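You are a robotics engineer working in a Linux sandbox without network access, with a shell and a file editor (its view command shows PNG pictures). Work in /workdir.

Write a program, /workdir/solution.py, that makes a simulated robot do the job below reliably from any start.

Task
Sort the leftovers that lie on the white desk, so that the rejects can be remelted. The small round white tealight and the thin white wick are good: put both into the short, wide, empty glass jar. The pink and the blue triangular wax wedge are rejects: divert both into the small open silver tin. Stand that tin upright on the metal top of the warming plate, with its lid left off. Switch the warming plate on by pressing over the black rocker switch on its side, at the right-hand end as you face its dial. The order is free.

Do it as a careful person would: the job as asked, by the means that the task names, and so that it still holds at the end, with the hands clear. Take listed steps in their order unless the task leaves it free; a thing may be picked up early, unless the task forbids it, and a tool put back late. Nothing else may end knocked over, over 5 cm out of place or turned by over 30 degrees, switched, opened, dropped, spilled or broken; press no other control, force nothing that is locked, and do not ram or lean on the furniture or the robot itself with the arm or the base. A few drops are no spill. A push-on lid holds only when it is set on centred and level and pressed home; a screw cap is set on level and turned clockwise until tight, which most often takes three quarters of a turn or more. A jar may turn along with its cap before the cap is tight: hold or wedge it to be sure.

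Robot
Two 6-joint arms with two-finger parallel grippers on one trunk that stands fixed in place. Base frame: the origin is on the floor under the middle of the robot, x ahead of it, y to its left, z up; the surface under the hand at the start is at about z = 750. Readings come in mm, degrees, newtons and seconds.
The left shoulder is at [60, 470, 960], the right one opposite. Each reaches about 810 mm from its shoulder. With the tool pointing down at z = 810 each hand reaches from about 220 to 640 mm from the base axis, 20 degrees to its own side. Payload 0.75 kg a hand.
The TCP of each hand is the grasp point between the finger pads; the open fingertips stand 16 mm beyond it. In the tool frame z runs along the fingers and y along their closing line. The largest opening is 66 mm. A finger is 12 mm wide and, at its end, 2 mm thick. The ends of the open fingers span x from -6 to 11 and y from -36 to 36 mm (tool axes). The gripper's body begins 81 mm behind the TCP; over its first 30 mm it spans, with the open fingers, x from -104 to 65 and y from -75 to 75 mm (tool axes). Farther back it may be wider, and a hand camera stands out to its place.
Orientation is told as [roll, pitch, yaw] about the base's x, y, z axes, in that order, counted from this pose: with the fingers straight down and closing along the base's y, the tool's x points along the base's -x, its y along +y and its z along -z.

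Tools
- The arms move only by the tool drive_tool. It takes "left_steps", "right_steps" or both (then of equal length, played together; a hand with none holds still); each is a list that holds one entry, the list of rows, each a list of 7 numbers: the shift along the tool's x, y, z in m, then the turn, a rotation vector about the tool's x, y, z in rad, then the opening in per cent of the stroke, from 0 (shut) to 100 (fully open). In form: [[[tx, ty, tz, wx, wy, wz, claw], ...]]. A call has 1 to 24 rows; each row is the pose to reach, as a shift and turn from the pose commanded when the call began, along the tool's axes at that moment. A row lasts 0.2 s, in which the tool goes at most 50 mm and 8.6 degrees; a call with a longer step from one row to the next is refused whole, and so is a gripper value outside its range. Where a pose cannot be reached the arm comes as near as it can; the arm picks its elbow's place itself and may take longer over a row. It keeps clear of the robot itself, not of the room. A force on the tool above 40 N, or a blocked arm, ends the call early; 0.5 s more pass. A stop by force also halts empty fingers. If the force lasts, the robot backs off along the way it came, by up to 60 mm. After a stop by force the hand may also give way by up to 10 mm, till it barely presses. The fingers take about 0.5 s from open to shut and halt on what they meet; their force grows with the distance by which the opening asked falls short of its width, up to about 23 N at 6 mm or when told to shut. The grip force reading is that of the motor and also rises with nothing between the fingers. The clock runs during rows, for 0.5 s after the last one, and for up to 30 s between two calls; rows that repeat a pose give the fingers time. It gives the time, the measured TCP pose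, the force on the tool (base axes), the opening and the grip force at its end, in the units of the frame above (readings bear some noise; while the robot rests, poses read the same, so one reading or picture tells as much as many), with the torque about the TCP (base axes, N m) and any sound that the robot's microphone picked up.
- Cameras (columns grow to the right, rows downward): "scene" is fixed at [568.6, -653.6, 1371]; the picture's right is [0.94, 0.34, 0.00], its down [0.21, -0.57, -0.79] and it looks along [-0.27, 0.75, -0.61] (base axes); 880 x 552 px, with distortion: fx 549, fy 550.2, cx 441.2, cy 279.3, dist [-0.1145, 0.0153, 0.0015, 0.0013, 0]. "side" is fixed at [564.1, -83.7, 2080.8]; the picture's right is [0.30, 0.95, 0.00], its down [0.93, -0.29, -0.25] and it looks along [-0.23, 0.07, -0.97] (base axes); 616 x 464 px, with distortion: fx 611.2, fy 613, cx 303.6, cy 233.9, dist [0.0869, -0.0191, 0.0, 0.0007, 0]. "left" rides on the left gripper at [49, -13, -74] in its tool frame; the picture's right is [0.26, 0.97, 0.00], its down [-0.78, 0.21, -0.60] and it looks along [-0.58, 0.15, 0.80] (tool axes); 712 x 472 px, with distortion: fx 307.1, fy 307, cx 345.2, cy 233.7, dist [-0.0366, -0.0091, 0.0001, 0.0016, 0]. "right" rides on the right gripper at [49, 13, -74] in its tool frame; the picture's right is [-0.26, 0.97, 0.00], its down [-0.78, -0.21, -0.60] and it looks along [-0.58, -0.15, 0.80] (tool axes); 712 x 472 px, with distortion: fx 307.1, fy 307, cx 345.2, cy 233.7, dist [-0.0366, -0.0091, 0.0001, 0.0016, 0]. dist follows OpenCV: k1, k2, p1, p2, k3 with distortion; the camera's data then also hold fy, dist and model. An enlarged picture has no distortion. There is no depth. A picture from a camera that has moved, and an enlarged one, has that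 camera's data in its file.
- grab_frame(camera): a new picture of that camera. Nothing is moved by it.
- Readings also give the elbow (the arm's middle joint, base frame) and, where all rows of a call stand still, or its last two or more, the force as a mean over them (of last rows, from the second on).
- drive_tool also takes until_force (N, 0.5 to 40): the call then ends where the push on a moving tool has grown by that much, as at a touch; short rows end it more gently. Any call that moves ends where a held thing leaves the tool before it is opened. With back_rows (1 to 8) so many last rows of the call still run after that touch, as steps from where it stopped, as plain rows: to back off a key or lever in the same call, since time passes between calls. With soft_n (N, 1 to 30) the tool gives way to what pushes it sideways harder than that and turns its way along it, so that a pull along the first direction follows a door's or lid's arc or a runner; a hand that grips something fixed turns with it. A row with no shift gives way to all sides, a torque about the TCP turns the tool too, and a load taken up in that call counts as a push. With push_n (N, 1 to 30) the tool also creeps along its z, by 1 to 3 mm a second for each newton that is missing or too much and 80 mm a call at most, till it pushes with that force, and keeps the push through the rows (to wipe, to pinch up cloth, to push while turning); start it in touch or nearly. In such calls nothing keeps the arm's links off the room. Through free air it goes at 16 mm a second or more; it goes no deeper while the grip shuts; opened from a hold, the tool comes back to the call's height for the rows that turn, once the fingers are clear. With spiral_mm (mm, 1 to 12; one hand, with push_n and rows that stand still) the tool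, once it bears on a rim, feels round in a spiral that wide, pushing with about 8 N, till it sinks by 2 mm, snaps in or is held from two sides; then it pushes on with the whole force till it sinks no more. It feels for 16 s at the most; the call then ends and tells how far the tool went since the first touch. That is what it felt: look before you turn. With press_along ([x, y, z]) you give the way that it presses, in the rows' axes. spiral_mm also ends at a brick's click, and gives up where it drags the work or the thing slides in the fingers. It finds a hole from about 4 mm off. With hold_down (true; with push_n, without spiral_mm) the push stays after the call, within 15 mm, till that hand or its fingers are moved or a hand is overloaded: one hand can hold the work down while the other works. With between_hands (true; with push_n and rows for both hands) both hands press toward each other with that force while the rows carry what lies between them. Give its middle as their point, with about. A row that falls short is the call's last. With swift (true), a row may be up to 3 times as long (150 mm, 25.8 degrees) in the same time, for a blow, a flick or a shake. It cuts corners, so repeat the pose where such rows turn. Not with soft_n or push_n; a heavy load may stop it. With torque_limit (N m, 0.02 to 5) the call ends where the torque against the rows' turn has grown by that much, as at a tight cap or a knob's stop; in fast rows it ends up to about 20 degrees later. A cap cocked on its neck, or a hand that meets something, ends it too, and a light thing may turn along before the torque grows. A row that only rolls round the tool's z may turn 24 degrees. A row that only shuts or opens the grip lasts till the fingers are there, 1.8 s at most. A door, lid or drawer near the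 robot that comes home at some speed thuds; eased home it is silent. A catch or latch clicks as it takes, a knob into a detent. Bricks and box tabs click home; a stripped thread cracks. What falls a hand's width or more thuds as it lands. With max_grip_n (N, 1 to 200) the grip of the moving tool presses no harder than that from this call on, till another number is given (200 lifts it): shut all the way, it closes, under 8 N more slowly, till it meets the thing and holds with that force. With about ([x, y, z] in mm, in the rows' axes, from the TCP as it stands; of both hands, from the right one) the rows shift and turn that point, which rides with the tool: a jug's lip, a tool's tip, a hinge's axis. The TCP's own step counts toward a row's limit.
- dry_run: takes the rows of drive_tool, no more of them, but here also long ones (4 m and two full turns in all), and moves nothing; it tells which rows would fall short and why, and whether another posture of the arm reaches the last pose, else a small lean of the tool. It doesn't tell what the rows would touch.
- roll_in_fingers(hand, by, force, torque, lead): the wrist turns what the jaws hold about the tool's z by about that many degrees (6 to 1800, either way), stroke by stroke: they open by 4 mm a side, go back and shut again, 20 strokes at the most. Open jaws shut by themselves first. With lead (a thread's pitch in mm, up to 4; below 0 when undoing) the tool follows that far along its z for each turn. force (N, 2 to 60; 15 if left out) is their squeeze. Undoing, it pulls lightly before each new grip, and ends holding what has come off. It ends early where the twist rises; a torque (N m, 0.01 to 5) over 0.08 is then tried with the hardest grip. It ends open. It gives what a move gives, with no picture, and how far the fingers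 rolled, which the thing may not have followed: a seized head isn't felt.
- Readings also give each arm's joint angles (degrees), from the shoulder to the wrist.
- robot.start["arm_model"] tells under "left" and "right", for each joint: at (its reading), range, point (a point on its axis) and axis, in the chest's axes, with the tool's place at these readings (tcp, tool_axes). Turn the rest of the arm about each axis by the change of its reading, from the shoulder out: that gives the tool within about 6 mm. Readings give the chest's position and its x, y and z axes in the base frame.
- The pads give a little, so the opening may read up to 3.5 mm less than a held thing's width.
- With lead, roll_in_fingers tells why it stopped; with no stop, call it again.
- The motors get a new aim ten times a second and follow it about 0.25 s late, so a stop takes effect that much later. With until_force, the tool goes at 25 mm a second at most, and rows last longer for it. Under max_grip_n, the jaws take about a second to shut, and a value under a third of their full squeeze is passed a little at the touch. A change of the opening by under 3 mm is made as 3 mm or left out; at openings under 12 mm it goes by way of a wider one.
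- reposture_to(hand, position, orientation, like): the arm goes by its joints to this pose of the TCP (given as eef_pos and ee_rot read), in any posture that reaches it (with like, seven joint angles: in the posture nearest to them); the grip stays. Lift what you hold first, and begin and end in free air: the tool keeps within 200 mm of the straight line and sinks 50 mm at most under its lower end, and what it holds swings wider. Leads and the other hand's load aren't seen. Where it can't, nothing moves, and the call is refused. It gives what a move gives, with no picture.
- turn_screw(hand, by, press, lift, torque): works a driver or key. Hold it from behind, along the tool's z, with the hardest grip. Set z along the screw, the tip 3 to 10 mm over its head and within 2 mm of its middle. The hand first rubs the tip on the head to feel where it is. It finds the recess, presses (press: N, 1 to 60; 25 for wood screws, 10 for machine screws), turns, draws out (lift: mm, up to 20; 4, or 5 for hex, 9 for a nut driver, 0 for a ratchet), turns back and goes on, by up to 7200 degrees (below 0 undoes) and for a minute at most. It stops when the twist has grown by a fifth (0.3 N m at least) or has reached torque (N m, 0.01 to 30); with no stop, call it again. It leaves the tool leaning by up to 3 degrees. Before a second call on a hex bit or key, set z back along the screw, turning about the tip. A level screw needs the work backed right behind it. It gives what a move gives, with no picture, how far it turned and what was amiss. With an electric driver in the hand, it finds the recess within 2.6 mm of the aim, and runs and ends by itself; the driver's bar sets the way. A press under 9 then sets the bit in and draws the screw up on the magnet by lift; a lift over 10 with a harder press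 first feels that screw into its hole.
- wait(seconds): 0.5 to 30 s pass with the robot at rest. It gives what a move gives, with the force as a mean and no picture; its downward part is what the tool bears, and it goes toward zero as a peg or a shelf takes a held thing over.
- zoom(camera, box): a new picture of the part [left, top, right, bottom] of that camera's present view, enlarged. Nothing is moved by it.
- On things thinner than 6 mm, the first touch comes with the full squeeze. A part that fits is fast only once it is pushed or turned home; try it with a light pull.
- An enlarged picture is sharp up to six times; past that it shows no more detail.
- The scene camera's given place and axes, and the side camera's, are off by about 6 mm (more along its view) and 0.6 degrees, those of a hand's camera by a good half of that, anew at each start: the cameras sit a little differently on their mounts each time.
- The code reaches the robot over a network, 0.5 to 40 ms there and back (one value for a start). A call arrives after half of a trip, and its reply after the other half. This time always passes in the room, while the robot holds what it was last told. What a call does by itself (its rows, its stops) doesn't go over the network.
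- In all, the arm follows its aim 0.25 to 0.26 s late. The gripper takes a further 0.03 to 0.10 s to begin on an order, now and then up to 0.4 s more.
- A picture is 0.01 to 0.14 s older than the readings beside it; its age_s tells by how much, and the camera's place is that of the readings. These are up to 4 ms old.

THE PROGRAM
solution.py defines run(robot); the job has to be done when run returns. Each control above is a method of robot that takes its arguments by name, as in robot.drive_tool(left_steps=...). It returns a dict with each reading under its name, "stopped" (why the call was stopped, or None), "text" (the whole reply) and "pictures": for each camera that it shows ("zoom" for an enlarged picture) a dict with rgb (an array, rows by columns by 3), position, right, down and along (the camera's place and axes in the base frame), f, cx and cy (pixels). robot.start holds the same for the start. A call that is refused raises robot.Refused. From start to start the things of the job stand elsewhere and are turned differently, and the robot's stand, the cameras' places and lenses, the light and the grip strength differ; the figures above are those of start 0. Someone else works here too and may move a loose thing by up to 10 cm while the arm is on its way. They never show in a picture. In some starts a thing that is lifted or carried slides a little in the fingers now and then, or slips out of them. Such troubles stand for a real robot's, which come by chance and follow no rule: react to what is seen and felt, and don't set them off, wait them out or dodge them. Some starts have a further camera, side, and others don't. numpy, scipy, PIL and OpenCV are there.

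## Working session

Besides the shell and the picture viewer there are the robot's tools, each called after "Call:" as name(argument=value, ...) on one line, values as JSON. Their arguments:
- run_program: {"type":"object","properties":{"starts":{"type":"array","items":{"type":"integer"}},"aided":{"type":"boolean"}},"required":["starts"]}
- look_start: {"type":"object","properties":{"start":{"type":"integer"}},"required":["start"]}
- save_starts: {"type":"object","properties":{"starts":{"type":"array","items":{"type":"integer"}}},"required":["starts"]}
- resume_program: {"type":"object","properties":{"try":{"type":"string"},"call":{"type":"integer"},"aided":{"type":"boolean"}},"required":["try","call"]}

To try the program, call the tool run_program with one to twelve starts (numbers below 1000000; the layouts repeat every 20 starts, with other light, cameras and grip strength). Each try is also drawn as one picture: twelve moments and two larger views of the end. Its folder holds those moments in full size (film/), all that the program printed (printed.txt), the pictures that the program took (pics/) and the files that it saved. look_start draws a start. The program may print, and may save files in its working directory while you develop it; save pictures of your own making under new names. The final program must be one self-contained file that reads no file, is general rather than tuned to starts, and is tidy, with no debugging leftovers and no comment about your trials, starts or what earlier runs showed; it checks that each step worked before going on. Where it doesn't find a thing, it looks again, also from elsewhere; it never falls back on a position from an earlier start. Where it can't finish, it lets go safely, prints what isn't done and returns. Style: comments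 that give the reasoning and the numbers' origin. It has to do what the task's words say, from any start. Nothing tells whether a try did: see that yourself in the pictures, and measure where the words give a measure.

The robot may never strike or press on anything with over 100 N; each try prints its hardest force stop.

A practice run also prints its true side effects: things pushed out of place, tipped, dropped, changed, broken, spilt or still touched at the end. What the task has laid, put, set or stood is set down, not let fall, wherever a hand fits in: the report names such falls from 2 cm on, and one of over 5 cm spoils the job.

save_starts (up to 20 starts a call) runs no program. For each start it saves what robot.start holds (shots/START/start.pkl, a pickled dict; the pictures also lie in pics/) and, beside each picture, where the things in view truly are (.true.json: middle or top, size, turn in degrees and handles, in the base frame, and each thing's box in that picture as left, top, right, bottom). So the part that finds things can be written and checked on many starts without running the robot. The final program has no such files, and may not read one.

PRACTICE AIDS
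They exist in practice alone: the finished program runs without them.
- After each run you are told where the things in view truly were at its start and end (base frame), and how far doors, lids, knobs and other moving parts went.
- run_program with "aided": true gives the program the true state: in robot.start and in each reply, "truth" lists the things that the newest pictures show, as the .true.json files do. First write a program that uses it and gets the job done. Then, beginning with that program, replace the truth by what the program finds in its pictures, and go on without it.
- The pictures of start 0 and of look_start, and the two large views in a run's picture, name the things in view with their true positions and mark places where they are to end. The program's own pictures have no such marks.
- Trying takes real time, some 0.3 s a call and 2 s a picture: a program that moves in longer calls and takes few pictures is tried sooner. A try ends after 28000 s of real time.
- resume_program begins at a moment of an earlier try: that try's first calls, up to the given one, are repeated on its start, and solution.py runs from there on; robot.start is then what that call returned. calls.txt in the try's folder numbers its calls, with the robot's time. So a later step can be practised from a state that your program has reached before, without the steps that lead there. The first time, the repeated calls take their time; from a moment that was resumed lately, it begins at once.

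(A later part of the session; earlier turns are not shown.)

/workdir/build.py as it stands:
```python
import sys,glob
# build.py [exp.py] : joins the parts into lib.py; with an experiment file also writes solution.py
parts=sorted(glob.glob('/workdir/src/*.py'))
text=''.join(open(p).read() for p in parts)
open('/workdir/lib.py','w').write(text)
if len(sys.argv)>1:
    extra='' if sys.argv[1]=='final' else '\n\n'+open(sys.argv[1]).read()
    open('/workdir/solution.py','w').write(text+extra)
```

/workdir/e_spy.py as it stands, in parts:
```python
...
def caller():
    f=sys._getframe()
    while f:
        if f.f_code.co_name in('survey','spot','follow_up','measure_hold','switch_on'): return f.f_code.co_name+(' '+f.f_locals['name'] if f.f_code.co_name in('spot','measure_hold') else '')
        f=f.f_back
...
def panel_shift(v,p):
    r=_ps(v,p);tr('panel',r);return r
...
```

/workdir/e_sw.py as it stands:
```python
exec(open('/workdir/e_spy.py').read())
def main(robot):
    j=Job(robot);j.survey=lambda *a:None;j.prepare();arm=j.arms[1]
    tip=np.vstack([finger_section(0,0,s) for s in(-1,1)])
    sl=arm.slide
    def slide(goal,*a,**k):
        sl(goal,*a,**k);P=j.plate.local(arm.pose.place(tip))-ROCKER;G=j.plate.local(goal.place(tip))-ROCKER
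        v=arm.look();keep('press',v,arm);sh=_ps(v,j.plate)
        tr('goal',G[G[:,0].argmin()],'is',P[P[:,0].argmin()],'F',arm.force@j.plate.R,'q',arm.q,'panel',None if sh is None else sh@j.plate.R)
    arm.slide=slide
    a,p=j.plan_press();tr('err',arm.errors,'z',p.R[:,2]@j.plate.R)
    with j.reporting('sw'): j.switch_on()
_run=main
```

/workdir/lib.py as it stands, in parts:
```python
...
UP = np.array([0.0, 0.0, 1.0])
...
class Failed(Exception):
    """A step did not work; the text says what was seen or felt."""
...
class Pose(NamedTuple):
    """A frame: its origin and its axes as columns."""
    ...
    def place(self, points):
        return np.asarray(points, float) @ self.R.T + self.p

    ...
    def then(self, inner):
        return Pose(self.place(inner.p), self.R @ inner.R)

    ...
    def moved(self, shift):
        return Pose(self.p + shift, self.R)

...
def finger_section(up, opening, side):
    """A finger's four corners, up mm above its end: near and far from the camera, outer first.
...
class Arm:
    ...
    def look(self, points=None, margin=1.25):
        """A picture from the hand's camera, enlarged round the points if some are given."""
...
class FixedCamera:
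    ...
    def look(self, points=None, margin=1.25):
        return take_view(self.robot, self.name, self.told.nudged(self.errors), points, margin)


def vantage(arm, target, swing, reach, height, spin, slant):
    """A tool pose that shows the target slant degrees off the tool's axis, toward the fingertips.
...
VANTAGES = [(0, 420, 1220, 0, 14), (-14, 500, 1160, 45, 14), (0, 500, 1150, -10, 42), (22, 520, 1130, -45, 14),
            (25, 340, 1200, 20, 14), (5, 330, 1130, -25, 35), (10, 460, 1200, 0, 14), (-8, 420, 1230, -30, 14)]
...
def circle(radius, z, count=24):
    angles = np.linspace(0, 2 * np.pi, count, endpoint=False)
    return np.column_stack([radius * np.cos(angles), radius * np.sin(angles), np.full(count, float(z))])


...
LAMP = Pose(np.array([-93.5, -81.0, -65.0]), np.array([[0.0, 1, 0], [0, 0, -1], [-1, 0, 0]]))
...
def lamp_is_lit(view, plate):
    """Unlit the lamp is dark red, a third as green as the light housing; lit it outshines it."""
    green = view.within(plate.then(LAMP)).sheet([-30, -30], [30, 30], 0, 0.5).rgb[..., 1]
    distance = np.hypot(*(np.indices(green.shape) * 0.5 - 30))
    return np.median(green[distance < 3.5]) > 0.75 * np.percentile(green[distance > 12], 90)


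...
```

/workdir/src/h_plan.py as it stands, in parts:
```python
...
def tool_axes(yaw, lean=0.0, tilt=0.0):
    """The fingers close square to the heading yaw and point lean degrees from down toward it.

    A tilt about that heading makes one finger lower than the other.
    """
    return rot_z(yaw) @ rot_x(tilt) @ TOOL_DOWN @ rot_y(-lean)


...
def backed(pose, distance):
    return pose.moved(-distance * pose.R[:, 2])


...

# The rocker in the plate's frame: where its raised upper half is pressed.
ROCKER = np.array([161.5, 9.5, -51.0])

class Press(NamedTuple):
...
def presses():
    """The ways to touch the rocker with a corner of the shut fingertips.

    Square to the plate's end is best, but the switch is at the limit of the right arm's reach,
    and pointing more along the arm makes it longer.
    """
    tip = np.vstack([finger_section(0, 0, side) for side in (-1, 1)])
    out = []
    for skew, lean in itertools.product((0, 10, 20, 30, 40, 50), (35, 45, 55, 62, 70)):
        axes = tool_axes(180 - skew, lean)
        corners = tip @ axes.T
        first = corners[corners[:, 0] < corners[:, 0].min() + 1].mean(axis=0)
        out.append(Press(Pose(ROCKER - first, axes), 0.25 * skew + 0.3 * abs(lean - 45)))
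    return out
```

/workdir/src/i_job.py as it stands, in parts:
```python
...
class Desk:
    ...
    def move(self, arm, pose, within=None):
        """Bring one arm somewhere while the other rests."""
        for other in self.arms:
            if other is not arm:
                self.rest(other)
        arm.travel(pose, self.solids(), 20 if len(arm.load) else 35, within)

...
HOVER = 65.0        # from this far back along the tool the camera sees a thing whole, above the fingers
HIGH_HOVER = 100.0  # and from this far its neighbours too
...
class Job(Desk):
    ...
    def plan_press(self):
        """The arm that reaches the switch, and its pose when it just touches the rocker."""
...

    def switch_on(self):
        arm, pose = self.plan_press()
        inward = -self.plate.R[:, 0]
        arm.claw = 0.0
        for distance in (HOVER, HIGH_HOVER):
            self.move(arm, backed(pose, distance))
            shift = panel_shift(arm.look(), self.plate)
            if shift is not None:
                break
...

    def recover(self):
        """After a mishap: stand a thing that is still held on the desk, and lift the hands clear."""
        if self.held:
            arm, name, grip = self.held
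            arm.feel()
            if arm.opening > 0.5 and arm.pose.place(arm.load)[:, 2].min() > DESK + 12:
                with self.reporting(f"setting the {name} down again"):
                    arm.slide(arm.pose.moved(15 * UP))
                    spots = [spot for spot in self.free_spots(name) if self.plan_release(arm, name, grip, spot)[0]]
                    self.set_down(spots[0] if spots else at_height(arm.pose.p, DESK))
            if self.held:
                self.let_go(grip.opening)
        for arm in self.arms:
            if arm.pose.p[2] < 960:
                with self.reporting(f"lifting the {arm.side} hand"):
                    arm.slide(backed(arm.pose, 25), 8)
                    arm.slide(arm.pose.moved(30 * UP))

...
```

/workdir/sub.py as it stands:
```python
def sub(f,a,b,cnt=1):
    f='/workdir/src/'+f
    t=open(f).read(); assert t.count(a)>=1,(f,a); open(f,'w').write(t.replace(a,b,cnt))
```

View /tmp/m.png

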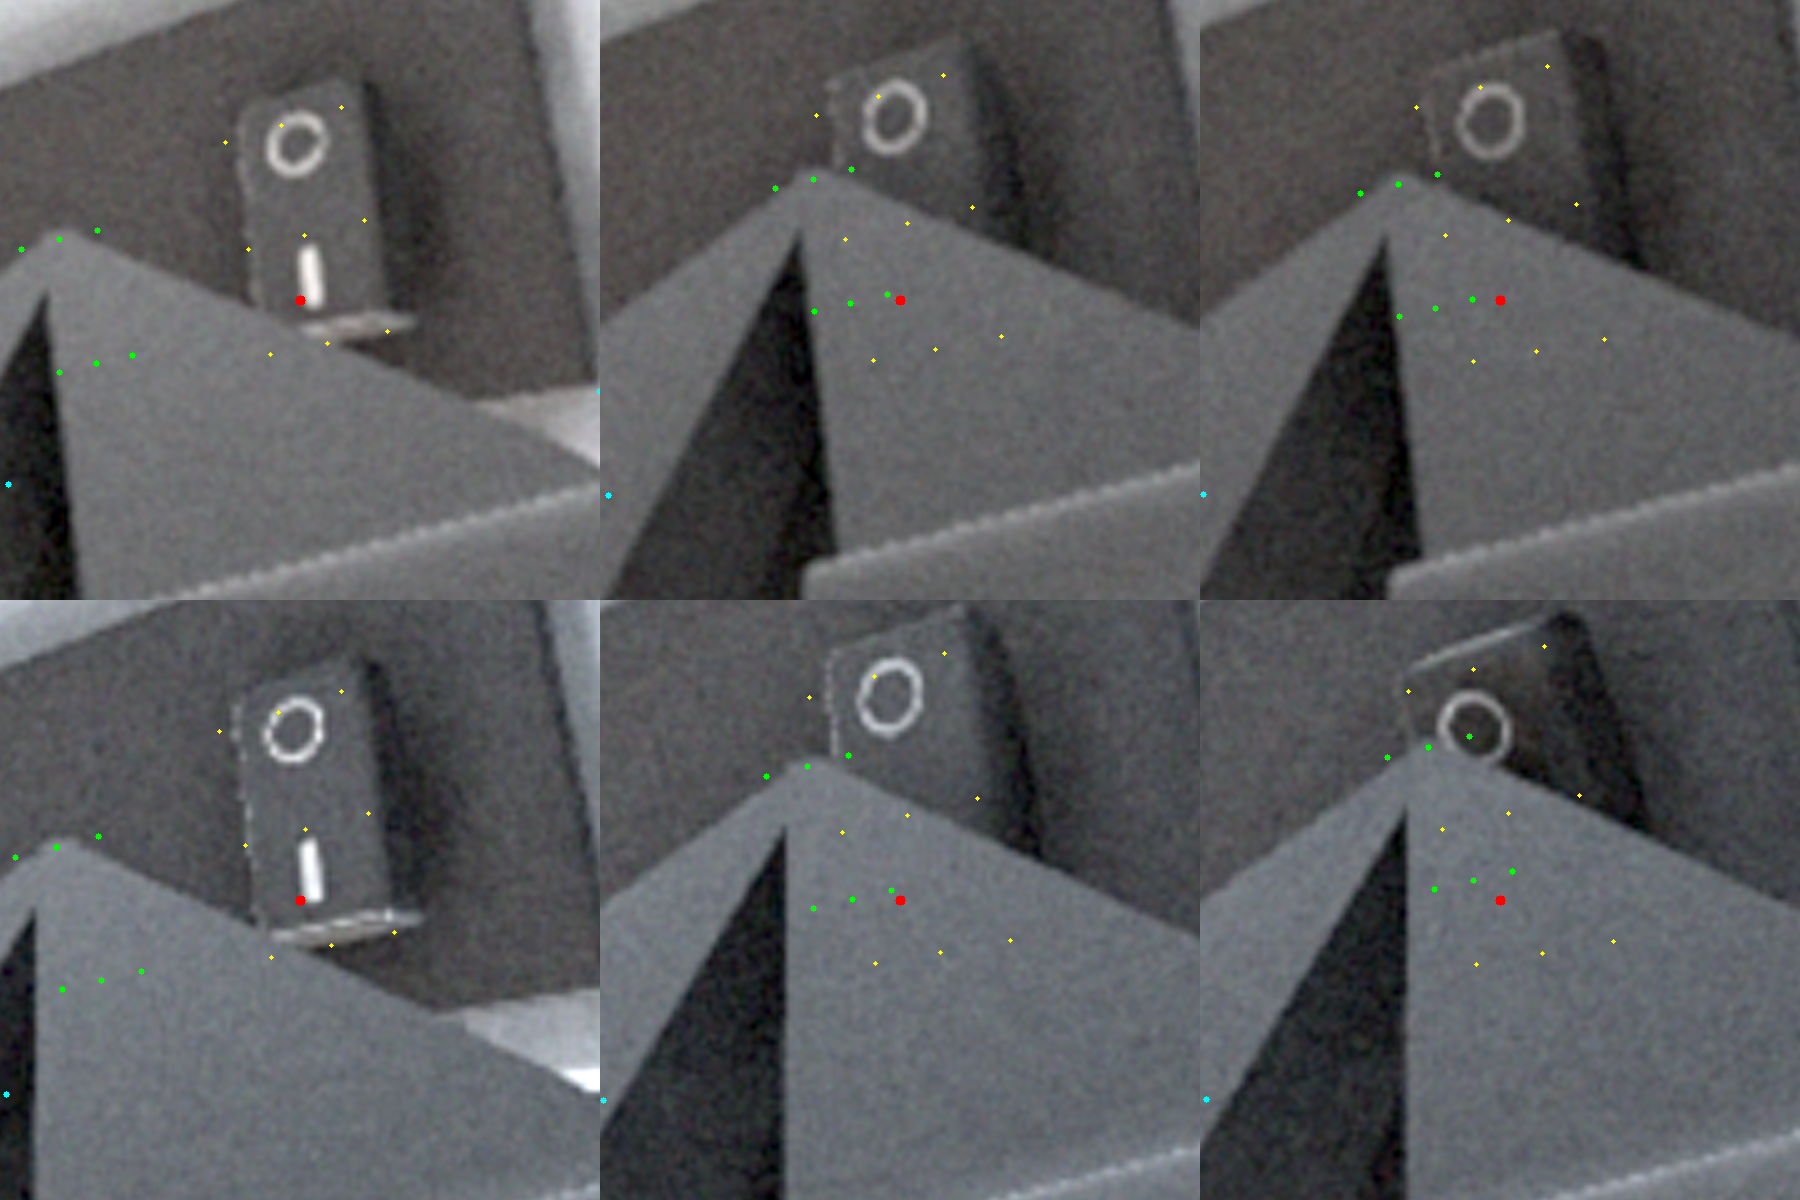

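```bash
cd /workdir && python3 - <<'E'
from sub import sub
sub('h_plan.py','''# The rocker in the plate's frame: where its raised upper half is pressed.
ROCKER = np.array([161.5, 9.5, -51.0])''','''# The rocker is 11 by 19 mm. This point of the plate's frame is 3 mm under its raised upper end.
ROCKER = np.array([161.7, 8.6, -49.5])''')
sub('h_plan.py','''    """The ways to touch the rocker with a corner of the shut fingertips.
''','''    """The ways to touch the rocker with the upper edge of the shut fingertips.
''')
sub('h_plan.py','''    tip = np.vstack([finger_section(0, 0, side) for side in (-1, 1)])
    out = []
    for skew, lean in itertools.product((0, 10, 20, 30, 40, 50), (35, 45, 55, 62, 70)):
        axes = tool_axes(180 - skew, lean)
        corners = tip @ axes.T
        first = corners[corners[:, 0] < corners[:, 0].min() + 1].mean(axis=0)
        out.append(Press(Pose(ROCKER - first, axes), 0.25 * skew + 0.3 * abs(lean - 45)))
    return out''','''    edge, out = finger_section(0, 0, 1)[3], []
    for skew, lean in itertools.product((0, 10, 20, 30, 40, 50), (35, 45, 55, 62, 70)):
        axes = tool_axes(180 - skew, lean)
        out.append(Press(Pose(ROCKER - axes @ edge, axes), 0.25 * skew + 0.3 * abs(lean - 45)))
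    return out''')
s=open('src/i_job.py').read()
a=s.index('    def switch_on(self):');b=s.index('    def recover(self):')
s=s[:a]+'''    def press_rocker(self, aside):
        """Press the rocker's upper half, aiming so many mm beside its middle."""
        arm, pose = self.plan_press()
        inward = -self.plate.R[:, 0]
        arm.claw = 0.0
        for distance in (HOVER, HIGH_HOVER):
            self.move(arm, backed(pose, distance))
            shift = panel_shift(arm.look(), self.plate)
            if shift is not None:
                break
        else:
            raise Failed("the switch's panel is not to be seen")
        pose = aim = pose.moved(shift + aside * self.plate.R[:, 1])
        # A run-up sets every joint moving the way that it goes on in the press.
        arm.slide(pose.moved(-24 * inward), 10)
        arm.slide(pose.moved(-7 * inward), 6)
        arm.heard = ""
        # The rocker snaps over when the arm is held back by about 5 mm, a few newtons.
        for depth in range(-5, 14, 2):
            miss = pose.p - arm.pose.p
            if "click" in arm.heard or miss @ inward + depth - 2 > 9:
                break
            aim = aim.moved(0.5 * np.clip(miss - inward * (miss @ inward), -2, 2))
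            arm.slide(aim.moved(depth * inward), onward=True)
        # Its lower half now stands out, and the tips dip as the joints turn back: so away and up.
        arm.slide(pose.moved(7 * UP - 15 * inward), 8)
        arm.slide(backed(pose, HOVER))

    def switch_on(self):
        arm, lamp = self.arms[1], self.plate.then(LAMP)
        # Tips that slide off the rocker would do so again from the same aim.
        for aside in (0.0, -2.5, 2.5):
            self.press_rocker(aside)
            self.move(arm, vantage(arm, lamp.p, *VANTAGES[0]))
            if lamp_is_lit(arm.look(lamp.place(circle(50, 0, 8))), self.plate):
                return
        raise Failed("the POWER lamp is not lit")

'''+s[b:]
open('src/i_job.py','w').write(s)
s=open('e_spy.py').read().replace("'measure_hold','switch_on')","'measure_hold','switch_on','press_rocker')");open('e_spy.py','w').write(s)
s=open('e_sw.py').read().replace("tip=np.vstack([finger_section(0,0,s) for s in(-1,1)])","tip=finger_section(0,0,1)[3:]");open('e_sw.py','w').write(s)
E
python3 build.py e_sw.py
```

```text
(no output)
```

Call:
run_program(starts=[32,37,52,57], aided=true)

```text
start 32: the program ran to its end; ended at 80 s after 56 calls; force stops 0; side effects: none; picture: runs/022_start32/film.png
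truly, at the start (base frame, mm): tealight middle [601.0, -264.0, 758.0], turned -136.0 degrees; empty candle jar middle [286.0, -265.0, 794.0], turned 97.0 degrees; waxed wick middle [361.0, -176.0, 758.0], turned 14.0 degrees; wax wedge middle [318.0, 59.0, 753.0], turned 178.0 degrees; candle tin middle [415.0, 17.0, 775.0], turned -133.0 degrees; wax wedge middle [355.0, 159.0, 753.0], turned 50.0 degrees; warming plate top [587.0, 109.0, 862.0], turned -82.0 degrees; warming plate switch middle [618.0, -44.0, 806.0], turned to -0.0 degrees (shut 0.0, open 24.0); warming plate dial middle [502.0, 75.0, 795.0], turned to 0.0 degrees (shut 0.0, open 210.0); fan rotor middle [473.0, -960.0, 824.0], turned to 0.0 degrees (shut 0.0, open 360.0); warming plate middle [591.0, 101.0, 806.0], turned -82.0 degrees; fan head middle [474.0, -971.0, 824.0], turned to -0.0 degrees (shut 0.0, open 25.0); fan dial middle [474.0, -1116.0, 890.0], turned to 0.0 degrees (shut 0.0, open 120.0); heat gun middle [550.0, 402.0, 774.0], turned -103.0 degrees
truly, at the end (base frame, mm): tealight middle [601.0, -264.0, 758.0], turned -136.0 degrees; empty candle jar middle [286.0, -265.0, 794.0], turned 97.0 degrees; waxed wick middle [361.0, -176.0, 758.0], turned 14.0 degrees; wax wedge middle [318.0, 59.0, 753.0], turned 178.0 degrees; candle tin middle [415.0, 17.0, 775.0], turned -133.0 degrees; wax wedge middle [355.0, 159.0, 753.0], turned 50.0 degrees; warming plate top [587.0, 109.0, 862.0], turned -82.0 degrees; warming plate switch middle [618.0, -44.0, 806.0], turned to 24.0 degrees (shut 0.0, open 24.0); warming plate dial middle [502.0, 75.0, 795.0], turned to 0.0 degrees (shut 0.0, open 210.0); heat gun switch middle [558.0, 441.0, 803.0], turned to -0.0 degrees (shut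 0.0, open 24.0); heat gun cord middle [598.0, 651.0, 947.0]; wax wedge middle [311.0, 670.0, 753.0], turned 50.0 degrees; heat gun middle [550.0, 402.0, 774.0], turned -103.0 degrees; wax wedge middle [264.0, 676.0, 753.0], turned -75.0 degrees; wax wedge middle [353.0, 705.0, 753.0], turned -80.0 degrees; wax wedge middle [293.0, 710.0, 753.0], turned 110.0 degrees
truly, parts that move: warming plate switch turns from 0 (shut) to 24 (open) degrees: -0 at the start, -0 to 24 on the way, 24 at the end; warming plate dial turns from 0 (shut) to 210 (open) degrees: 0 at the start, 0 to 0 on the way, 0 at the end; fan rotor turns from 0 (shut) to 360 (open) degrees: 0 at the start, 0 to 0 on the way, 0 at the end; fan head turns from 0 (shut) to 25 (open) degrees: -0 at the start, -0 to -0 on the way, -0 at the end; fan dial turns from 0 (shut) to 120 (open) degrees: 0 at the start, 0 to 0 on the way, 0 at the end; heat gun switch turns from 0 (shut) to 24 (open) degrees: -0 at the start, -0 to -0 on the way, -0 at the end; front box flap turns from 0 (shut) to 200 (open) degrees: 181.1 at the start, 181.1 to 181.1 on the way, 181.1 at the end; tare key slides from 0 (shut) to 2 (open) mm: -0 at the start, -0 to -0 on the way, -0 at the end

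start 37: the program ran to its end; ended at 73 s after 53 calls; force stops 0; side effects: none; picture: runs/022_start37/film.png
truly, at the start (base frame, mm): tealight middle [496.0, -259.0, 758.0], turned -7.0 degrees; empty candle jar middle [426.0, -367.0, 794.0], turned 91.0 degrees; waxed wick middle [381.0, -175.0, 758.0], turned 179.0 degrees; wax wedge middle [362.0, -64.0, 753.0], turned 175.0 degrees; candle tin middle [359.0, 32.0, 775.0], turned 118.0 degrees; wax wedge middle [408.0, 153.0, 753.0], turned 116.0 degrees; warming plate top [587.0, 109.0, 862.0], turned -82.0 degrees; warming plate switch middle [618.0, -45.0, 806.0], turned to -0.0 degrees (shut 0.0, open 24.0); warming plate dial middle [502.0, 75.0, 795.0], turned to 0.0 degrees (shut 0.0, open 210.0); warming plate middle [591.0, 101.0, 806.0], turned -82.0 degrees; heat gun middle [550.0, 402.0, 774.0], turned -103.0 degrees; candle tin lid middle [600.0, -370.0, 755.0], turned -90.0 degrees
truly, at the end (base frame, mm): tealight middle [496.0, -259.0, 758.0], turned -7.0 degrees; empty candle jar middle [426.0, -367.0, 794.0], turned 91.0 degrees; waxed wick middle [381.0, -175.0, 758.0], turned 179.0 degrees; wax wedge middle [362.0, -64.0, 753.0], turned 175.0 degrees; candle tin middle [359.0, 32.0, 775.0], turned 118.0 degrees; wax wedge middle [408.0, 153.0, 753.0], turned 116.0 degrees; warming plate top [587.0, 109.0, 862.0], turned -82.0 degrees; warming plate switch middle [618.0, -45.0, 806.0], turned to 24.0 degrees (shut 0.0, open 24.0); warming plate dial middle [502.0, 75.0, 795.0], turned to 0.0 degrees (shut 0.0, open 210.0); heat gun switch middle [558.0, 440.0, 803.0], turned to -0.0 degrees (shut 0.0, open 24.0); heat gun cord middle [598.0, 651.0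, 947.0]; wax wedge middle [311.0, 670.0, 753.0], turned 50.0 degrees; heat gun middle [550.0, 402.0, 774.0], turned -103.0 degrees; wax wedge middle [264.0, 676.0, 753.0], turned -75.0 degrees; wax wedge middle [353.0, 705.0, 753.0], turned -80.0 degrees; wax wedge middle [293.0, 710.0, 753.0], turned 110.0 degrees
truly, parts that move: warming plate switch turns from 0 (shut) to 24 (open) degrees: -0 at the start, -0 to 24 on the way, 24 at the end; warming plate dial turns from 0 (shut) to 210 (open) degrees: 0 at the start, 0 to 0 on the way, 0 at the end; heat gun switch turns from 0 (shut) to 24 (open) degrees: -0 at the start, -0 to -0 on the way, -0 at the end; front box flap turns from 0 (shut) to 200 (open) degrees: 181.1 at the start, 181.1 to 181.1 on the way, 181.1 at the end; tare key slides from 0 (shut) to 2 (open) mm: -0 at the start, -0 to -0 on the way, -0 at the end

start 52: the program ran to its end; ended at 71 s after 53 calls; force stops 0; side effects: none; picture: runs/022_start52/film.png
truly, at the start (base frame, mm): tealight middle [601.0, -264.0, 758.0], turned -136.0 degrees; empty candle jar middle [286.0, -265.0, 794.0], turned 97.0 degrees; waxed wick middle [361.0, -176.0, 758.0], turned 13.0 degrees; wax wedge middle [318.0, 59.0, 753.0], turned 178.0 degrees; candle tin middle [415.0, 17.0, 775.0], turned -133.0 degrees; wax wedge middle [355.0, 159.0, 753.0], turned 50.0 degrees; warming plate top [587.0, 109.0, 862.0], turned -82.0 degrees; warming plate switch middle [618.0, -45.0, 806.0], turned to -0.0 degrees (shut 0.0, open 24.0); warming plate dial middle [502.0, 75.0, 795.0], turned to 0.0 degrees (shut 0.0, open 210.0); warming plate middle [591.0, 101.0, 806.0], turned -82.0 degrees; candle tin lid middle [600.0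, -370.0, 755.0], turned -90.0 degrees; waxy wick holder middle [730.0, -200.0, 754.0], turned -90.0 degrees; heat gun middle [550.0, 402.0, 774.0], turned -103.0 degrees
truly, at the end (base frame, mm): tealight middle [601.0, -264.0, 758.0], turned -136.0 degrees; empty candle jar middle [286.0, -265.0, 794.0], turned 97.0 degrees; waxed wick middle [361.0, -176.0, 758.0], turned 13.0 degrees; wax wedge middle [318.0, 59.0, 753.0], turned 178.0 degrees; candle tin middle [415.0, 17.0, 775.0], turned -133.0 degrees; wax wedge middle [355.0, 159.0, 753.0], turned 50.0 degrees; warming plate top [587.0, 109.0, 862.0], turned -82.0 degrees; warming plate switch middle [618.0, -45.0, 806.0], turned to 24.0 degrees (shut 0.0, open 24.0); warming plate dial middle [502.0, 75.0, 795.0], turned to 0.0 degrees (shut 0.0, open 210.0); heat gun switch middle [558.0, 440.0, 803.0], turned to -0.0 degrees (shut 0.0, open 24.0); heat gun cord middle [598.0, 651.0, 947.0]; wax wedge middle [311.0, 670.0, 753.0], turned 50.0 degrees; heat gun middle [550.0, 402.0, 774.0], turned -103.0 degrees; wax wedge middle [264.0, 676.0, 753.0], turned -75.0 degrees; wax wedge middle [353.0, 705.0, 753.0], turned -80.0 degrees; wax wedge middle [293.0, 710.0, 753.0], turned 110.0 degrees
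truly, parts that move: warming plate switch turns from 0 (shut) to 24 (open) degrees: -0 at the start, -0 to 24 on the way, 24 at the end; warming plate dial turns from 0 (shut) to 210 (open) degrees: 0 at the start, 0 to 0 on the way, 0 at the end; heat gun switch turns from 0 (shut) to 24 (open) degrees: -0 at the start, -0 to -0 on the way, -0 at the end; front box flap turns from 0 (shut) to 200 (open) degrees: 181.1 at the start, 181.1 to 181.1 on the way, 181.1 at the end; tare key slides from 0 (shut) to 2 (open) mm: -0 at the start, -0 to -0 on the way, -0 at the end

start 57: the program ran to its end; ended at 73 s after 55 calls; force stops 0; side effects: none; picture: runs/022_start57/film.png
truly, at the start (base frame, mm): tealight middle [496.0, -259.0, 758.0], turned -7.0 degrees; empty candle jar middle [426.0, -367.0, 794.0], turned 91.0 degrees; waxed wick middle [381.0, -175.0, 758.0], turned 179.0 degrees; wax wedge middle [362.0, -64.0, 753.0], turned 175.0 degrees; candle tin middle [359.0, 32.0, 775.0], turned 118.0 degrees; wax wedge middle [408.0, 153.0, 753.0], turned 116.0 degrees; warming plate top [587.0, 109.0, 862.0], turned -82.0 degrees; warming plate switch middle [618.0, -44.0, 806.0], turned to -0.0 degrees (shut 0.0, open 24.0); warming plate dial middle [502.0, 75.0, 795.0], turned to 0.0 degrees (shut 0.0, open 210.0); warming plate middle [591.0, 101.0, 806.0], turned -82.0 degrees; candle tin lid middle [600.0, -370.0, 755.0], turned -90.0 degrees
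truly, at the end (base frame, mm): tealight middle [496.0, -259.0, 758.0], turned -7.0 degrees; empty candle jar middle [426.0, -367.0, 794.0], turned 91.0 degrees; waxed wick middle [381.0, -175.0, 758.0], turned 179.0 degrees; wax wedge middle [362.0, -64.0, 753.0], turned 175.0 degrees; candle tin middle [359.0, 32.0, 775.0], turned 118.0 degrees; wax wedge middle [408.0, 153.0, 753.0], turned 116.0 degrees; warming plate top [587.0, 109.0, 862.0], turned -82.0 degrees; warming plate switch middle [618.0, -44.0, 806.0], turned to 24.0 degrees (shut 0.0, open 24.0); warming plate dial middle [502.0, 75.0, 795.0], turned to 0.0 degrees (shut 0.0, open 210.0); heat gun switch middle [558.0, 441.0, 803.0], turned to -0.0 degrees (shut 0.0, open 24.0); heat gun cord middle [598.0, 651.0, 947.0]; heat gun middle [550.0, 402.0, 774.0], turned -103.0 degrees; wax wedge middle [311.0, 670.0, 753.0], turned 50.0 degrees; wax wedge middle [264.0, 676.0, 753.0], turned -75.0 degrees; wax wedge middle [353.0, 705.0, 753.0], turned -80.0 degrees; wax wedge middle [293.0, 710.0, 753.0], turned 110.0 degrees
truly, parts that move: warming plate switch turns from 0 (shut) to 24 (open) degrees: -0 at the start, -0 to 24 on the way, 24 at the end; warming plate dial turns from 0 (shut) to 210 (open) degrees: 0 at the start, 0 to 0 on the way, 0 at the end; heat gun switch turns from 0 (shut) to 24 (open) degrees: -0 at the start, -0 to -0 on the way, -0 at the end; front box flap turns from 0 (shut) to 200 (open) degrees: 181.1 at the start, 181.1 to 181.1 on the way, 181.1 at the end; tare key slides from 0 (shut) to 2 (open) mm: -0 at the start, -0 to -0 on the way, -0 at the end
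```

```bash
cd /workdir && for s in 32 37 52 57; do echo == $s; tail -n +6 runs/022_start$s/trace.txt | cut -c1-95; done; cat src/f_calib.py
```

```text
== 32
   67 goal [ 3.   2.3 -0.1] is [2.4 2.8 2.6] F [  8.8 -27.5   7.2] q [ 25.8  65.7  47.4  66.6  
   69 goal [ 1.   2.1 -0.6] is [1.3 2.7 2.3] F [ 10.3 -28.3   7.5] q [ 25.9  65.8  47.3  66.6  
   70 goal [-1.   2.1 -1. ] is [0.6 4.1 3. ] F [ 11.2 -29.1   8.6] q [ 26.   66.1  46.6  66.4  
   71 goal [-3.   1.3 -1.7] is [0.4 4.7 3. ] F [  8.9 -19.5   7.6] q [ 26.   66.1  46.5  66.4  
   72   call 49 None ['heard: click']
   72 goal [-5.   0.3 -2.4] is [-2.3  4.2  2.5] F [  7.5 -17.    7.5] q [ 26.3  66.1  46.6  66.
   74 goal [15.   2.5  8.5] is [16.2  1.7  2.9] F [ -9.   29.4 -10.9] q [ 24.6  64.3  49.8  66.
   76 goal [ 53.9 -17.1  32. ] is [ 54.3 -18.7  28. ] F [-4.6 15.9 -9. ] q [  21.2   54.8   64.
== 37
   61 goal [ 3.   0.3 -0.6] is [2.  0.1 0.4] F [  9.1 -20.9   6.3] q [  27.    59.4   60.5   80
   62 goal [ 1.   0.5 -0.4] is [0.7 1.5 0.5] F [  5.5 -13.4   5.8] q [  27.1   59.8   59.7   79
   63 goal [-1.  -0.  -0.2] is [0.7 1.9 0.3] F [  5.7 -11.7   5.3] q [  27.2   59.8   59.8   80
   64 goal [-3.  -0.7  0.1] is [0.5 2.3 0. ] F [  7.9 -14.6   5.9] q [  27.2   59.8   59.7   80
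   65   call 46 None ['heard: click']
   65 goal [-5.  -1.6  0.6] is [-2.8  1.1 -0.2] F [ 5.8 -9.1  5.2] q [  27.5   59.9   59.6   80
   67 goal [15.   0.4  7.9] is [15.5 -0.4  3.7] F [ -8.3  22.5 -11.2] q [  25.6   58.3   62.1  
   69 goal [ 49.7 -28.3  31.4] is [ 50.8 -29.1  27.8] F [-6.7 20.5 -9.9] q [  22.7   48.5   76.
== 52
   59 goal [ 3.   3.1 -0.2] is [2.5 4.  2.2] F [ 10.5 -27.7   7. ] q [ 25.8  66.1  46.5  65.8  
   60 goal [ 1.   2.7 -0.7] is [1.7 3.9 2.2] F [  9.4 -22.9   6.1] q [ 26.   66.   46.6  65.7  
   61 goal [-1.   2.3 -1.1] is [0.2 5.  3.7] F [ 2.  -3.3  6.2] q [ 26.1  66.   46.7  66.5  49.
   62 goal [-3.   1.4 -2.1] is [-0.1  5.1  3.7] F [  6.9 -13.5   8.2] q [ 26.1  66.1  46.6  66.
   63   call 46 None ['heard: click']
   63 goal [-5.   0.4 -3.1] is [-2.6  4.9  4.1] F [1.7 3.8 4.5] q [ 26.3  66.   46.6  66.8  48.
   65 goal [15.   3.1  8.4] is [14.9  2.   3.4] F [-10.3  28.4 -10.8] q [ 24.7  64.3  49.7  66.
   67 goal [ 53.9 -16.5  31.9] is [ 54.  -16.6  27.5] F [-7.1 25.9 -9.5] q [  21.3   55.1   63.
== 57
   60 goal [3.  0.5 0.2] is [3.  0.4 2. ] F [  8.4 -21.4   6.8] q [  26.8   59.5   59.8   79.  
   61 goal [ 1.   0.5 -0.3] is [0.7 0.3 1.9] F [  7.8 -18.1   6.2] q [  27.1   59.7   59.5   78
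   62 goal [-1.   0.6 -0.7] is [0.5 0.9 2.1] F [  8.4 -18.2   6.5] q [  27.1   59.8   59.4   79
   64 goal [-3.   0.4 -1.2] is [0.3 1.8 1.9] F [ 11.  -23.2   8.7] q [  27.1   59.9   59.1   78
   65   call 48 None ['heard: click']
   65 goal [-5.  -0.3 -1.6] is [-2.9  1.4  1.8] F [  9.7 -20.5   8. ] q [  27.4   60.    58.9  
   66 goal [15.   0.4  8. ] is [16.2  0.2  1.8] F [ -7.9  23.3 -11.9] q [  25.5   58.7   61.3  
   68 goal [ 49.7 -28.3  31.6] is [ 50.2 -28.8  27.8] F [-7.  21.  -9.7] q [  22.8   48.6   76.

# ------------------------------------------------------------------------------------------
# Calibration: each hand camera by the fingertips, everything else by the plate's holes
# ------------------------------------------------------------------------------------------

def edge_steps(grey, uv, normals, reach):
    """How far along each normal the picture brightens most steeply, and by how much in all."""
    ticks = np.arange(-reach, reach + 0.1, 0.25)
    profile = sample(grey, uv[:, None] + ticks[:, None] * normals[:, None])
    slope = ndimage.gaussian_filter1d(profile, 3, axis=1, order=1)
    weight = (slope - 0.5 * slope.max(axis=1, keepdims=True)).clip(0)
    return weight @ ticks / (weight.sum(axis=1) + 1e-9), profile[:, -1] - profile[:, 0]


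def fit_mount(picture, mount, opening):
    """Move a hand camera in the tool frame till the dark fingertips are where it sees them.

    Returns the camera's frame and the share of the outline that agrees with it.
    """
    points, tangents = [], []
    for side in (-1, 1):
        end, above = finger_section(0, opening, side), finger_section(24, opening, side)
        for a, b, count in ((end[0], above[0], 10), (end[3], end[2], 5), (above[3], end[3], 10)):
            points.append(np.linspace(a, b, count + 2)[1:-1])
            tangents.append(np.tile(side * unit(b - a), (count, 1)))
    points, tangents, view = np.vstack(points), np.vstack(tangents), View(picture, mount)
    outward = unit(view.project(points + tangents) - view.project(points))[:, ::-1] * [1, -1]
    shifts = np.array(list(itertools.product(np.arange(-14, 14.1, 1.0), repeat=3)))
    uv, tone = view.project(points - shifts[:, None]), np.sqrt(cv2.GaussianBlur(view.grey, (0, 0), 1.2))
    contrast = (sample(tone, uv + 2.5 * outward) - sample(tone, uv - 2.5 * outward)).mean(axis=1)

    def camera(x):
        return Pose(x[:3], rot_z(x[3])).then(mount)

    x = np.append(shifts[np.argmax(contrast)], 0.0)
    for _ in range(3):
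        uv = view.project(points, camera(x))
        offset, rise = edge_steps(view.grey, uv, outward, 4)
        edge = uv + offset[:, None] * outward

        def misses(x):
            across = ((view.project(points, camera(x)) - edge) * outward).sum(axis=1)
            return np.append(across * (rise > 25), x / [8, 8, 8, 2])

        fit = optimize.least_squares(misses, x, loss="soft_l1", f_scale=0.5)
        x = fit.x
    return camera(x), float(np.mean((np.abs(fit.fun[:-4]) < 1) & (rise > 25)))


def find_holes(view, low, high):
    """The 12 by 5 holes in the plate's top, sought between two corners.

    Returns those seen, in the plate's frame, and their pixels; or None.
    """
    sheet = view.sheet(low, high, PLATE_TOP, 0.5)
    grey = sheet.rgb.mean(axis=2)
    ground = cv2.medianBlur(grey.astype(np.uint8), 13).astype(np.float32)
    dark = cv2.GaussianBlur((ground - grey) / (ground + 20), (0, 0), 1.8)
    spots, depth = peaks(dark * (sheet.seen & (ground > 70)), 13, 0.035)
    xy = sheet.xy(spots)
    if len(xy) < 45:
        return None
    tree = spatial.cKDTree(xy)
    cells = np.array(list(itertools.product(range(-12, 13), repeat=2)))
    tried = np.zeros(len(xy), bool)
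    for seed in range(len(xy)):
        # A hole inside the grid has two opposite pairs of neighbours, square to each other.
        gaps, near = tree.query(xy[seed], 5)
        arms = xy[near[1:]] - xy[seed]
        arms = arms[np.argsort(np.arctan2(arms[:, 1], arms[:, 0]))]
        if (tried[seed] or gaps[1] < 8.5 or gaps[4] > 15.5
                or np.abs(arms[:2] + arms[2:]).max() > 2 or abs(unit(arms[0]) @ unit(arms[1])) > 0.35):
            continue
        guess, span = xy[seed] + cells @ (arms[:2] - arms[2:]) / 2, np.abs(cells).max(axis=1)
        for ring in (1, 2, 3, 5, 8, 12, 12):
            gaps, near = tree.query(guess)
            hit = (gaps < 1.6) & (span <= ring) & (depth[near] > 0.3 * depth[seed])
            warp = cv2.findHomography(np.float32(cells[hit]), np.float32(xy[near[hit]]))[0] \
                if hit.sum() >= 8 else None
            if warp is None:
                break
            guess = cv2.perspectiveTransform(np.float32([cells]), warp)[0]
        else:
            tried[near[hit]] = True
            found = number_holes(hit.reshape(25, 25), xy[near].reshape(25, 25, 2))
            if found:
                return found[0], view.project(at_height(found[1], PLATE_TOP))
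    return None


def number_holes(hit, xy):
    """Match the hit cells of a lattice to HOLES, if exactly one place of the grid fits them."""
    for hit, xy in ((hit, xy), (hit.T, xy.swapaxes(0, 1))):
        counts = np.lib.stride_tricks.sliding_window_view(hit, (12, 5)).sum(axis=(2, 3))
        second, best = np.sort(counts, axis=None)[-2:]
        if best >= 42 and best - second >= 2:
            i, j = np.unravel_index(counts.argmax(), counts.shape)
            hit, xy = hit[i:i + 12, j:j + 5], xy[i:i + 12, j:j + 5]
            basis = np.linalg.lstsq(np.c_[HOLES[hit.ravel(), :2], np.ones(best)], xy[hit], rcond=None)[0]
            # The dial faces the robot, so the plate's y points away from it and its x to the right.
            signs = [1 if basis[0, 1] < 0 else -1, 1 if basis[1, 0] > 0 else -1, 1]
            return HOLES[hit.ravel()] * signs, xy[hit]
    return None


def plate_frame(x):
    return Pose(at_height(x[:2], PLATE_TOP), rot_z(x[2]))


def sight_plate(view, low, high):
    """The plate's frame in the camera's, from its holes; None if they are not seen."""
    found = find_holes(view, low, high)
    if found is None:
        return None
    holes, uv = found
    frame = plate_frame([*(low + high)[:2] / 2, -90])
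    for loss in ("linear", "soft_l1"):
        fit = optimize.least_squares(lambda x: (view.project(frame.nudged(x).place(holes)) - uv).ravel(),
                                     np.zeros(6), loss=loss, f_scale=0.3)
        frame = frame.nudged(fit.x)
    # A tilt beyond all that the readings may be off by means that the holes were mismatched.
    sound = np.median(np.abs(fit.fun)) < 0.6 and frame.R[2, 2] > np.cos(np.radians(14))
    return view.pose.inverse().then(frame) if sound else None


def adjust(sightings, plate):
    """Fit the plate's place and the errors of the arms and fixed cameras to sightings of the plate.

    A sighting is (arm or fixed camera, joint readings, the plate's frame in the camera's).
    """
    owners = list(dict.fromkeys(owner for owner, *_ in sightings))
    spread = np.concatenate([[60, 60, 20]] + [owner.SPREAD for owner in owners])
    cuts = np.cumsum([3] + [len(owner.SPREAD) for owner in owners])[:-1]
    guess = np.array([*plate.p[:2], bearing(plate.R[:, 0])])

    def misses(x):
        place, *errors = np.split(x * spread, cuts)
        frame, out = plate_frame(guess + place), [x]
        for owner, q, seen in sightings:
            expected = owner.camera_at(q, errors[owners.index(owner)]).inverse().then(frame)
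            # The readings' rounding and the holes' blur leave this much at 300 mm.
            noise = np.array([0.2, 0.2, 0.25, 0.04, 0.04, 0.04]) * max(1.0, np.linalg.norm(seen.p) / 300)
            out.append(np.append(seen.p - expected.p, to_rotvec(seen.R @ expected.R.T)) / noise)
        return np.concatenate(out)

    start = optimize.least_squares(misses, np.zeros(len(spread)), max_nfev=8).x
    fit = optimize.least_squares(misses, start, loss="soft_l1", f_scale=2.0, max_nfev=8)
    place, *errors = np.split(fit.x * spread, cuts)
    for owner, own in zip(owners, errors):
        owner.errors = own
    return plate_frame(guess + place)


class FixedCamera:
    SPREAD = np.array([5, 5, 8, 0.5, 0.5, 0.5])     # the errors to expect, in the camera's frame
    q = None

    def __init__(self, robot, name):
        self.robot, self.name, self.errors = robot, name, np.zeros(6)
        self.told = given_pose(robot.start["pictures"][name])

    def camera_at(self, q, errors):
        return self.told.nudged(errors)

    def look(self, points=None, margin=1.25):
        return take_view(self.robot, self.name, self.told.nudged(self.errors), points, margin)


def vantage(arm, target, swing, reach, height, spin, slant):
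    """A tool pose that shows the target slant degrees off the tool's axis, toward the fingertips.

    The wrist is at this reach and height, swung by so much from the target toward the arm's own side.
    """
    wrist = at_height(arm.chain.shoulder, height)
    wrist += reach * heading(bearing(target - wrist) - arm.chain.sign * swing)
    axes = rot_z(bearing(target - wrist) + arm.chain.sign * spin) @ TOOL_DOWN
    sight = unit(np.array([-46.0, -arm.mount.p[1], 46 / np.tan(np.radians(slant))]))
    for _ in range(5):
        camera = wrist + axes @ (arm.mount.p + [0, 0, Chain.HAND])
        axes = from_rotvec(np.degrees(np.cross(axes @ sight, unit(target - camera)))) @ axes
    return Pose(wrist + axes[:, 2] * Chain.HAND, axes)


# Postures that differ in every joint, so that each joint's offset shows by itself.
VANTAGES = [(0, 420, 1220, 0, 14), (-14, 500, 1160, 45, 14), (0, 500, 1150, -10, 42), (22, 520, 1130, -45, 14),
            (25, 340, 1200, 20, 14), (5, 330, 1130, -25, 35), (10, 460, 1200, 0, 14), (-8, 420, 1230, -30, 14)]


def calibrate(arms, cameras):
    """Find the warming plate and, by its holes, the errors of the arms and the cameras."""
    plate = locate_plate(arms, cameras)
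    sightings = []

    def sight(owner):
        # Until an arm is calibrated its camera may be 8 degrees off, 70 mm at this distance.
        known = any(earlier is owner for earlier, *_ in sightings)
        reach = np.array([100, 130, 0]) if not known else np.array([60, 100, 0])
        view = owner.look(at_height(plate.p + reach * [[1, 1, 0], [1, -1, 0], [-1, 1, 0], [-1, -1, 0]], PLATE_TOP), 1)
        seen = sight_plate(view, plate.p - [130, 160, 0], plate.p + [130, 160, 0])
        if seen:
            sightings.append((owner, owner.q, seen))
        return seen is not None

    for arm in arms:
        arm.travel(arm.rest_pose(), [PLANK])
    for camera in cameras:
        sight(camera)
    for arm in arms:
        count = 0
        for place in VANTAGES:
            pose = vantage(arm, plate.p, *place)
            if count == 5 or arm.joints_for(pose) is None:
                continue
            arm.travel(pose, [PLANK] + plate_solids(plate), 40)
            if sight(arm):
                count += 1
                if count == 1:
                    plate = adjust(sightings, plate)
        if count < 3:
            raise Failed(f"the {arm.side} hand's camera saw the plate's holes only {count} times")
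        arm.travel(arm.rest_pose(), [PLANK] + plate_solids(plate), 40)
    return adjust(sightings, plate)


def locate_plate(arms, cameras):
    """The plate's frame, roughly: from the fixed cameras, else from the hands, else from nearer."""
    low, high = np.array([340, -300]), np.array([760, 450])
    tiles = [np.array([[x + a, y + b, PLATE_TOP] for a in (-150, 150) for b in (-150, 150)])
             for x in (540,) for y in (160, 0, 320, -160)]

    def views():
        for owner in cameras + arms:
            yield owner.look()
        for camera, tile in itertools.product(cameras, tiles):
            yield camera.look(tile, 1)
        for arm, tile in itertools.product(arms, tiles):
            pose = vantage(arm, tile.mean(axis=0), *VANTAGES[0])
            if arm.joints_for(pose) is not None:
                arm.travel(pose, [PLANK])
                yield arm.look(tile, 1)
                arm.travel(arm.rest_pose(), [PLANK])

    for view in views():
        seen = sight_plate(view, low, high)
        if seen:
            frame = view.pose.then(seen)
            return plate_frame([*frame.p[:2], bearing(frame.R[:, 0])])
    raise Failed("the warming plate was not found")
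```

```bash
cd /workdir && python3 - <<'E'
from sub import sub
sub('h_plan.py','''is 3 mm under its raised upper end.
ROCKER = np.array([161.7, 8.6, -49.5])''','''is 4 mm under its raised upper end.
ROCKER = np.array([161.6, 8.6, -50.5])''')
E
python3 build.py e_spy.py
```

```text
(no output)
```

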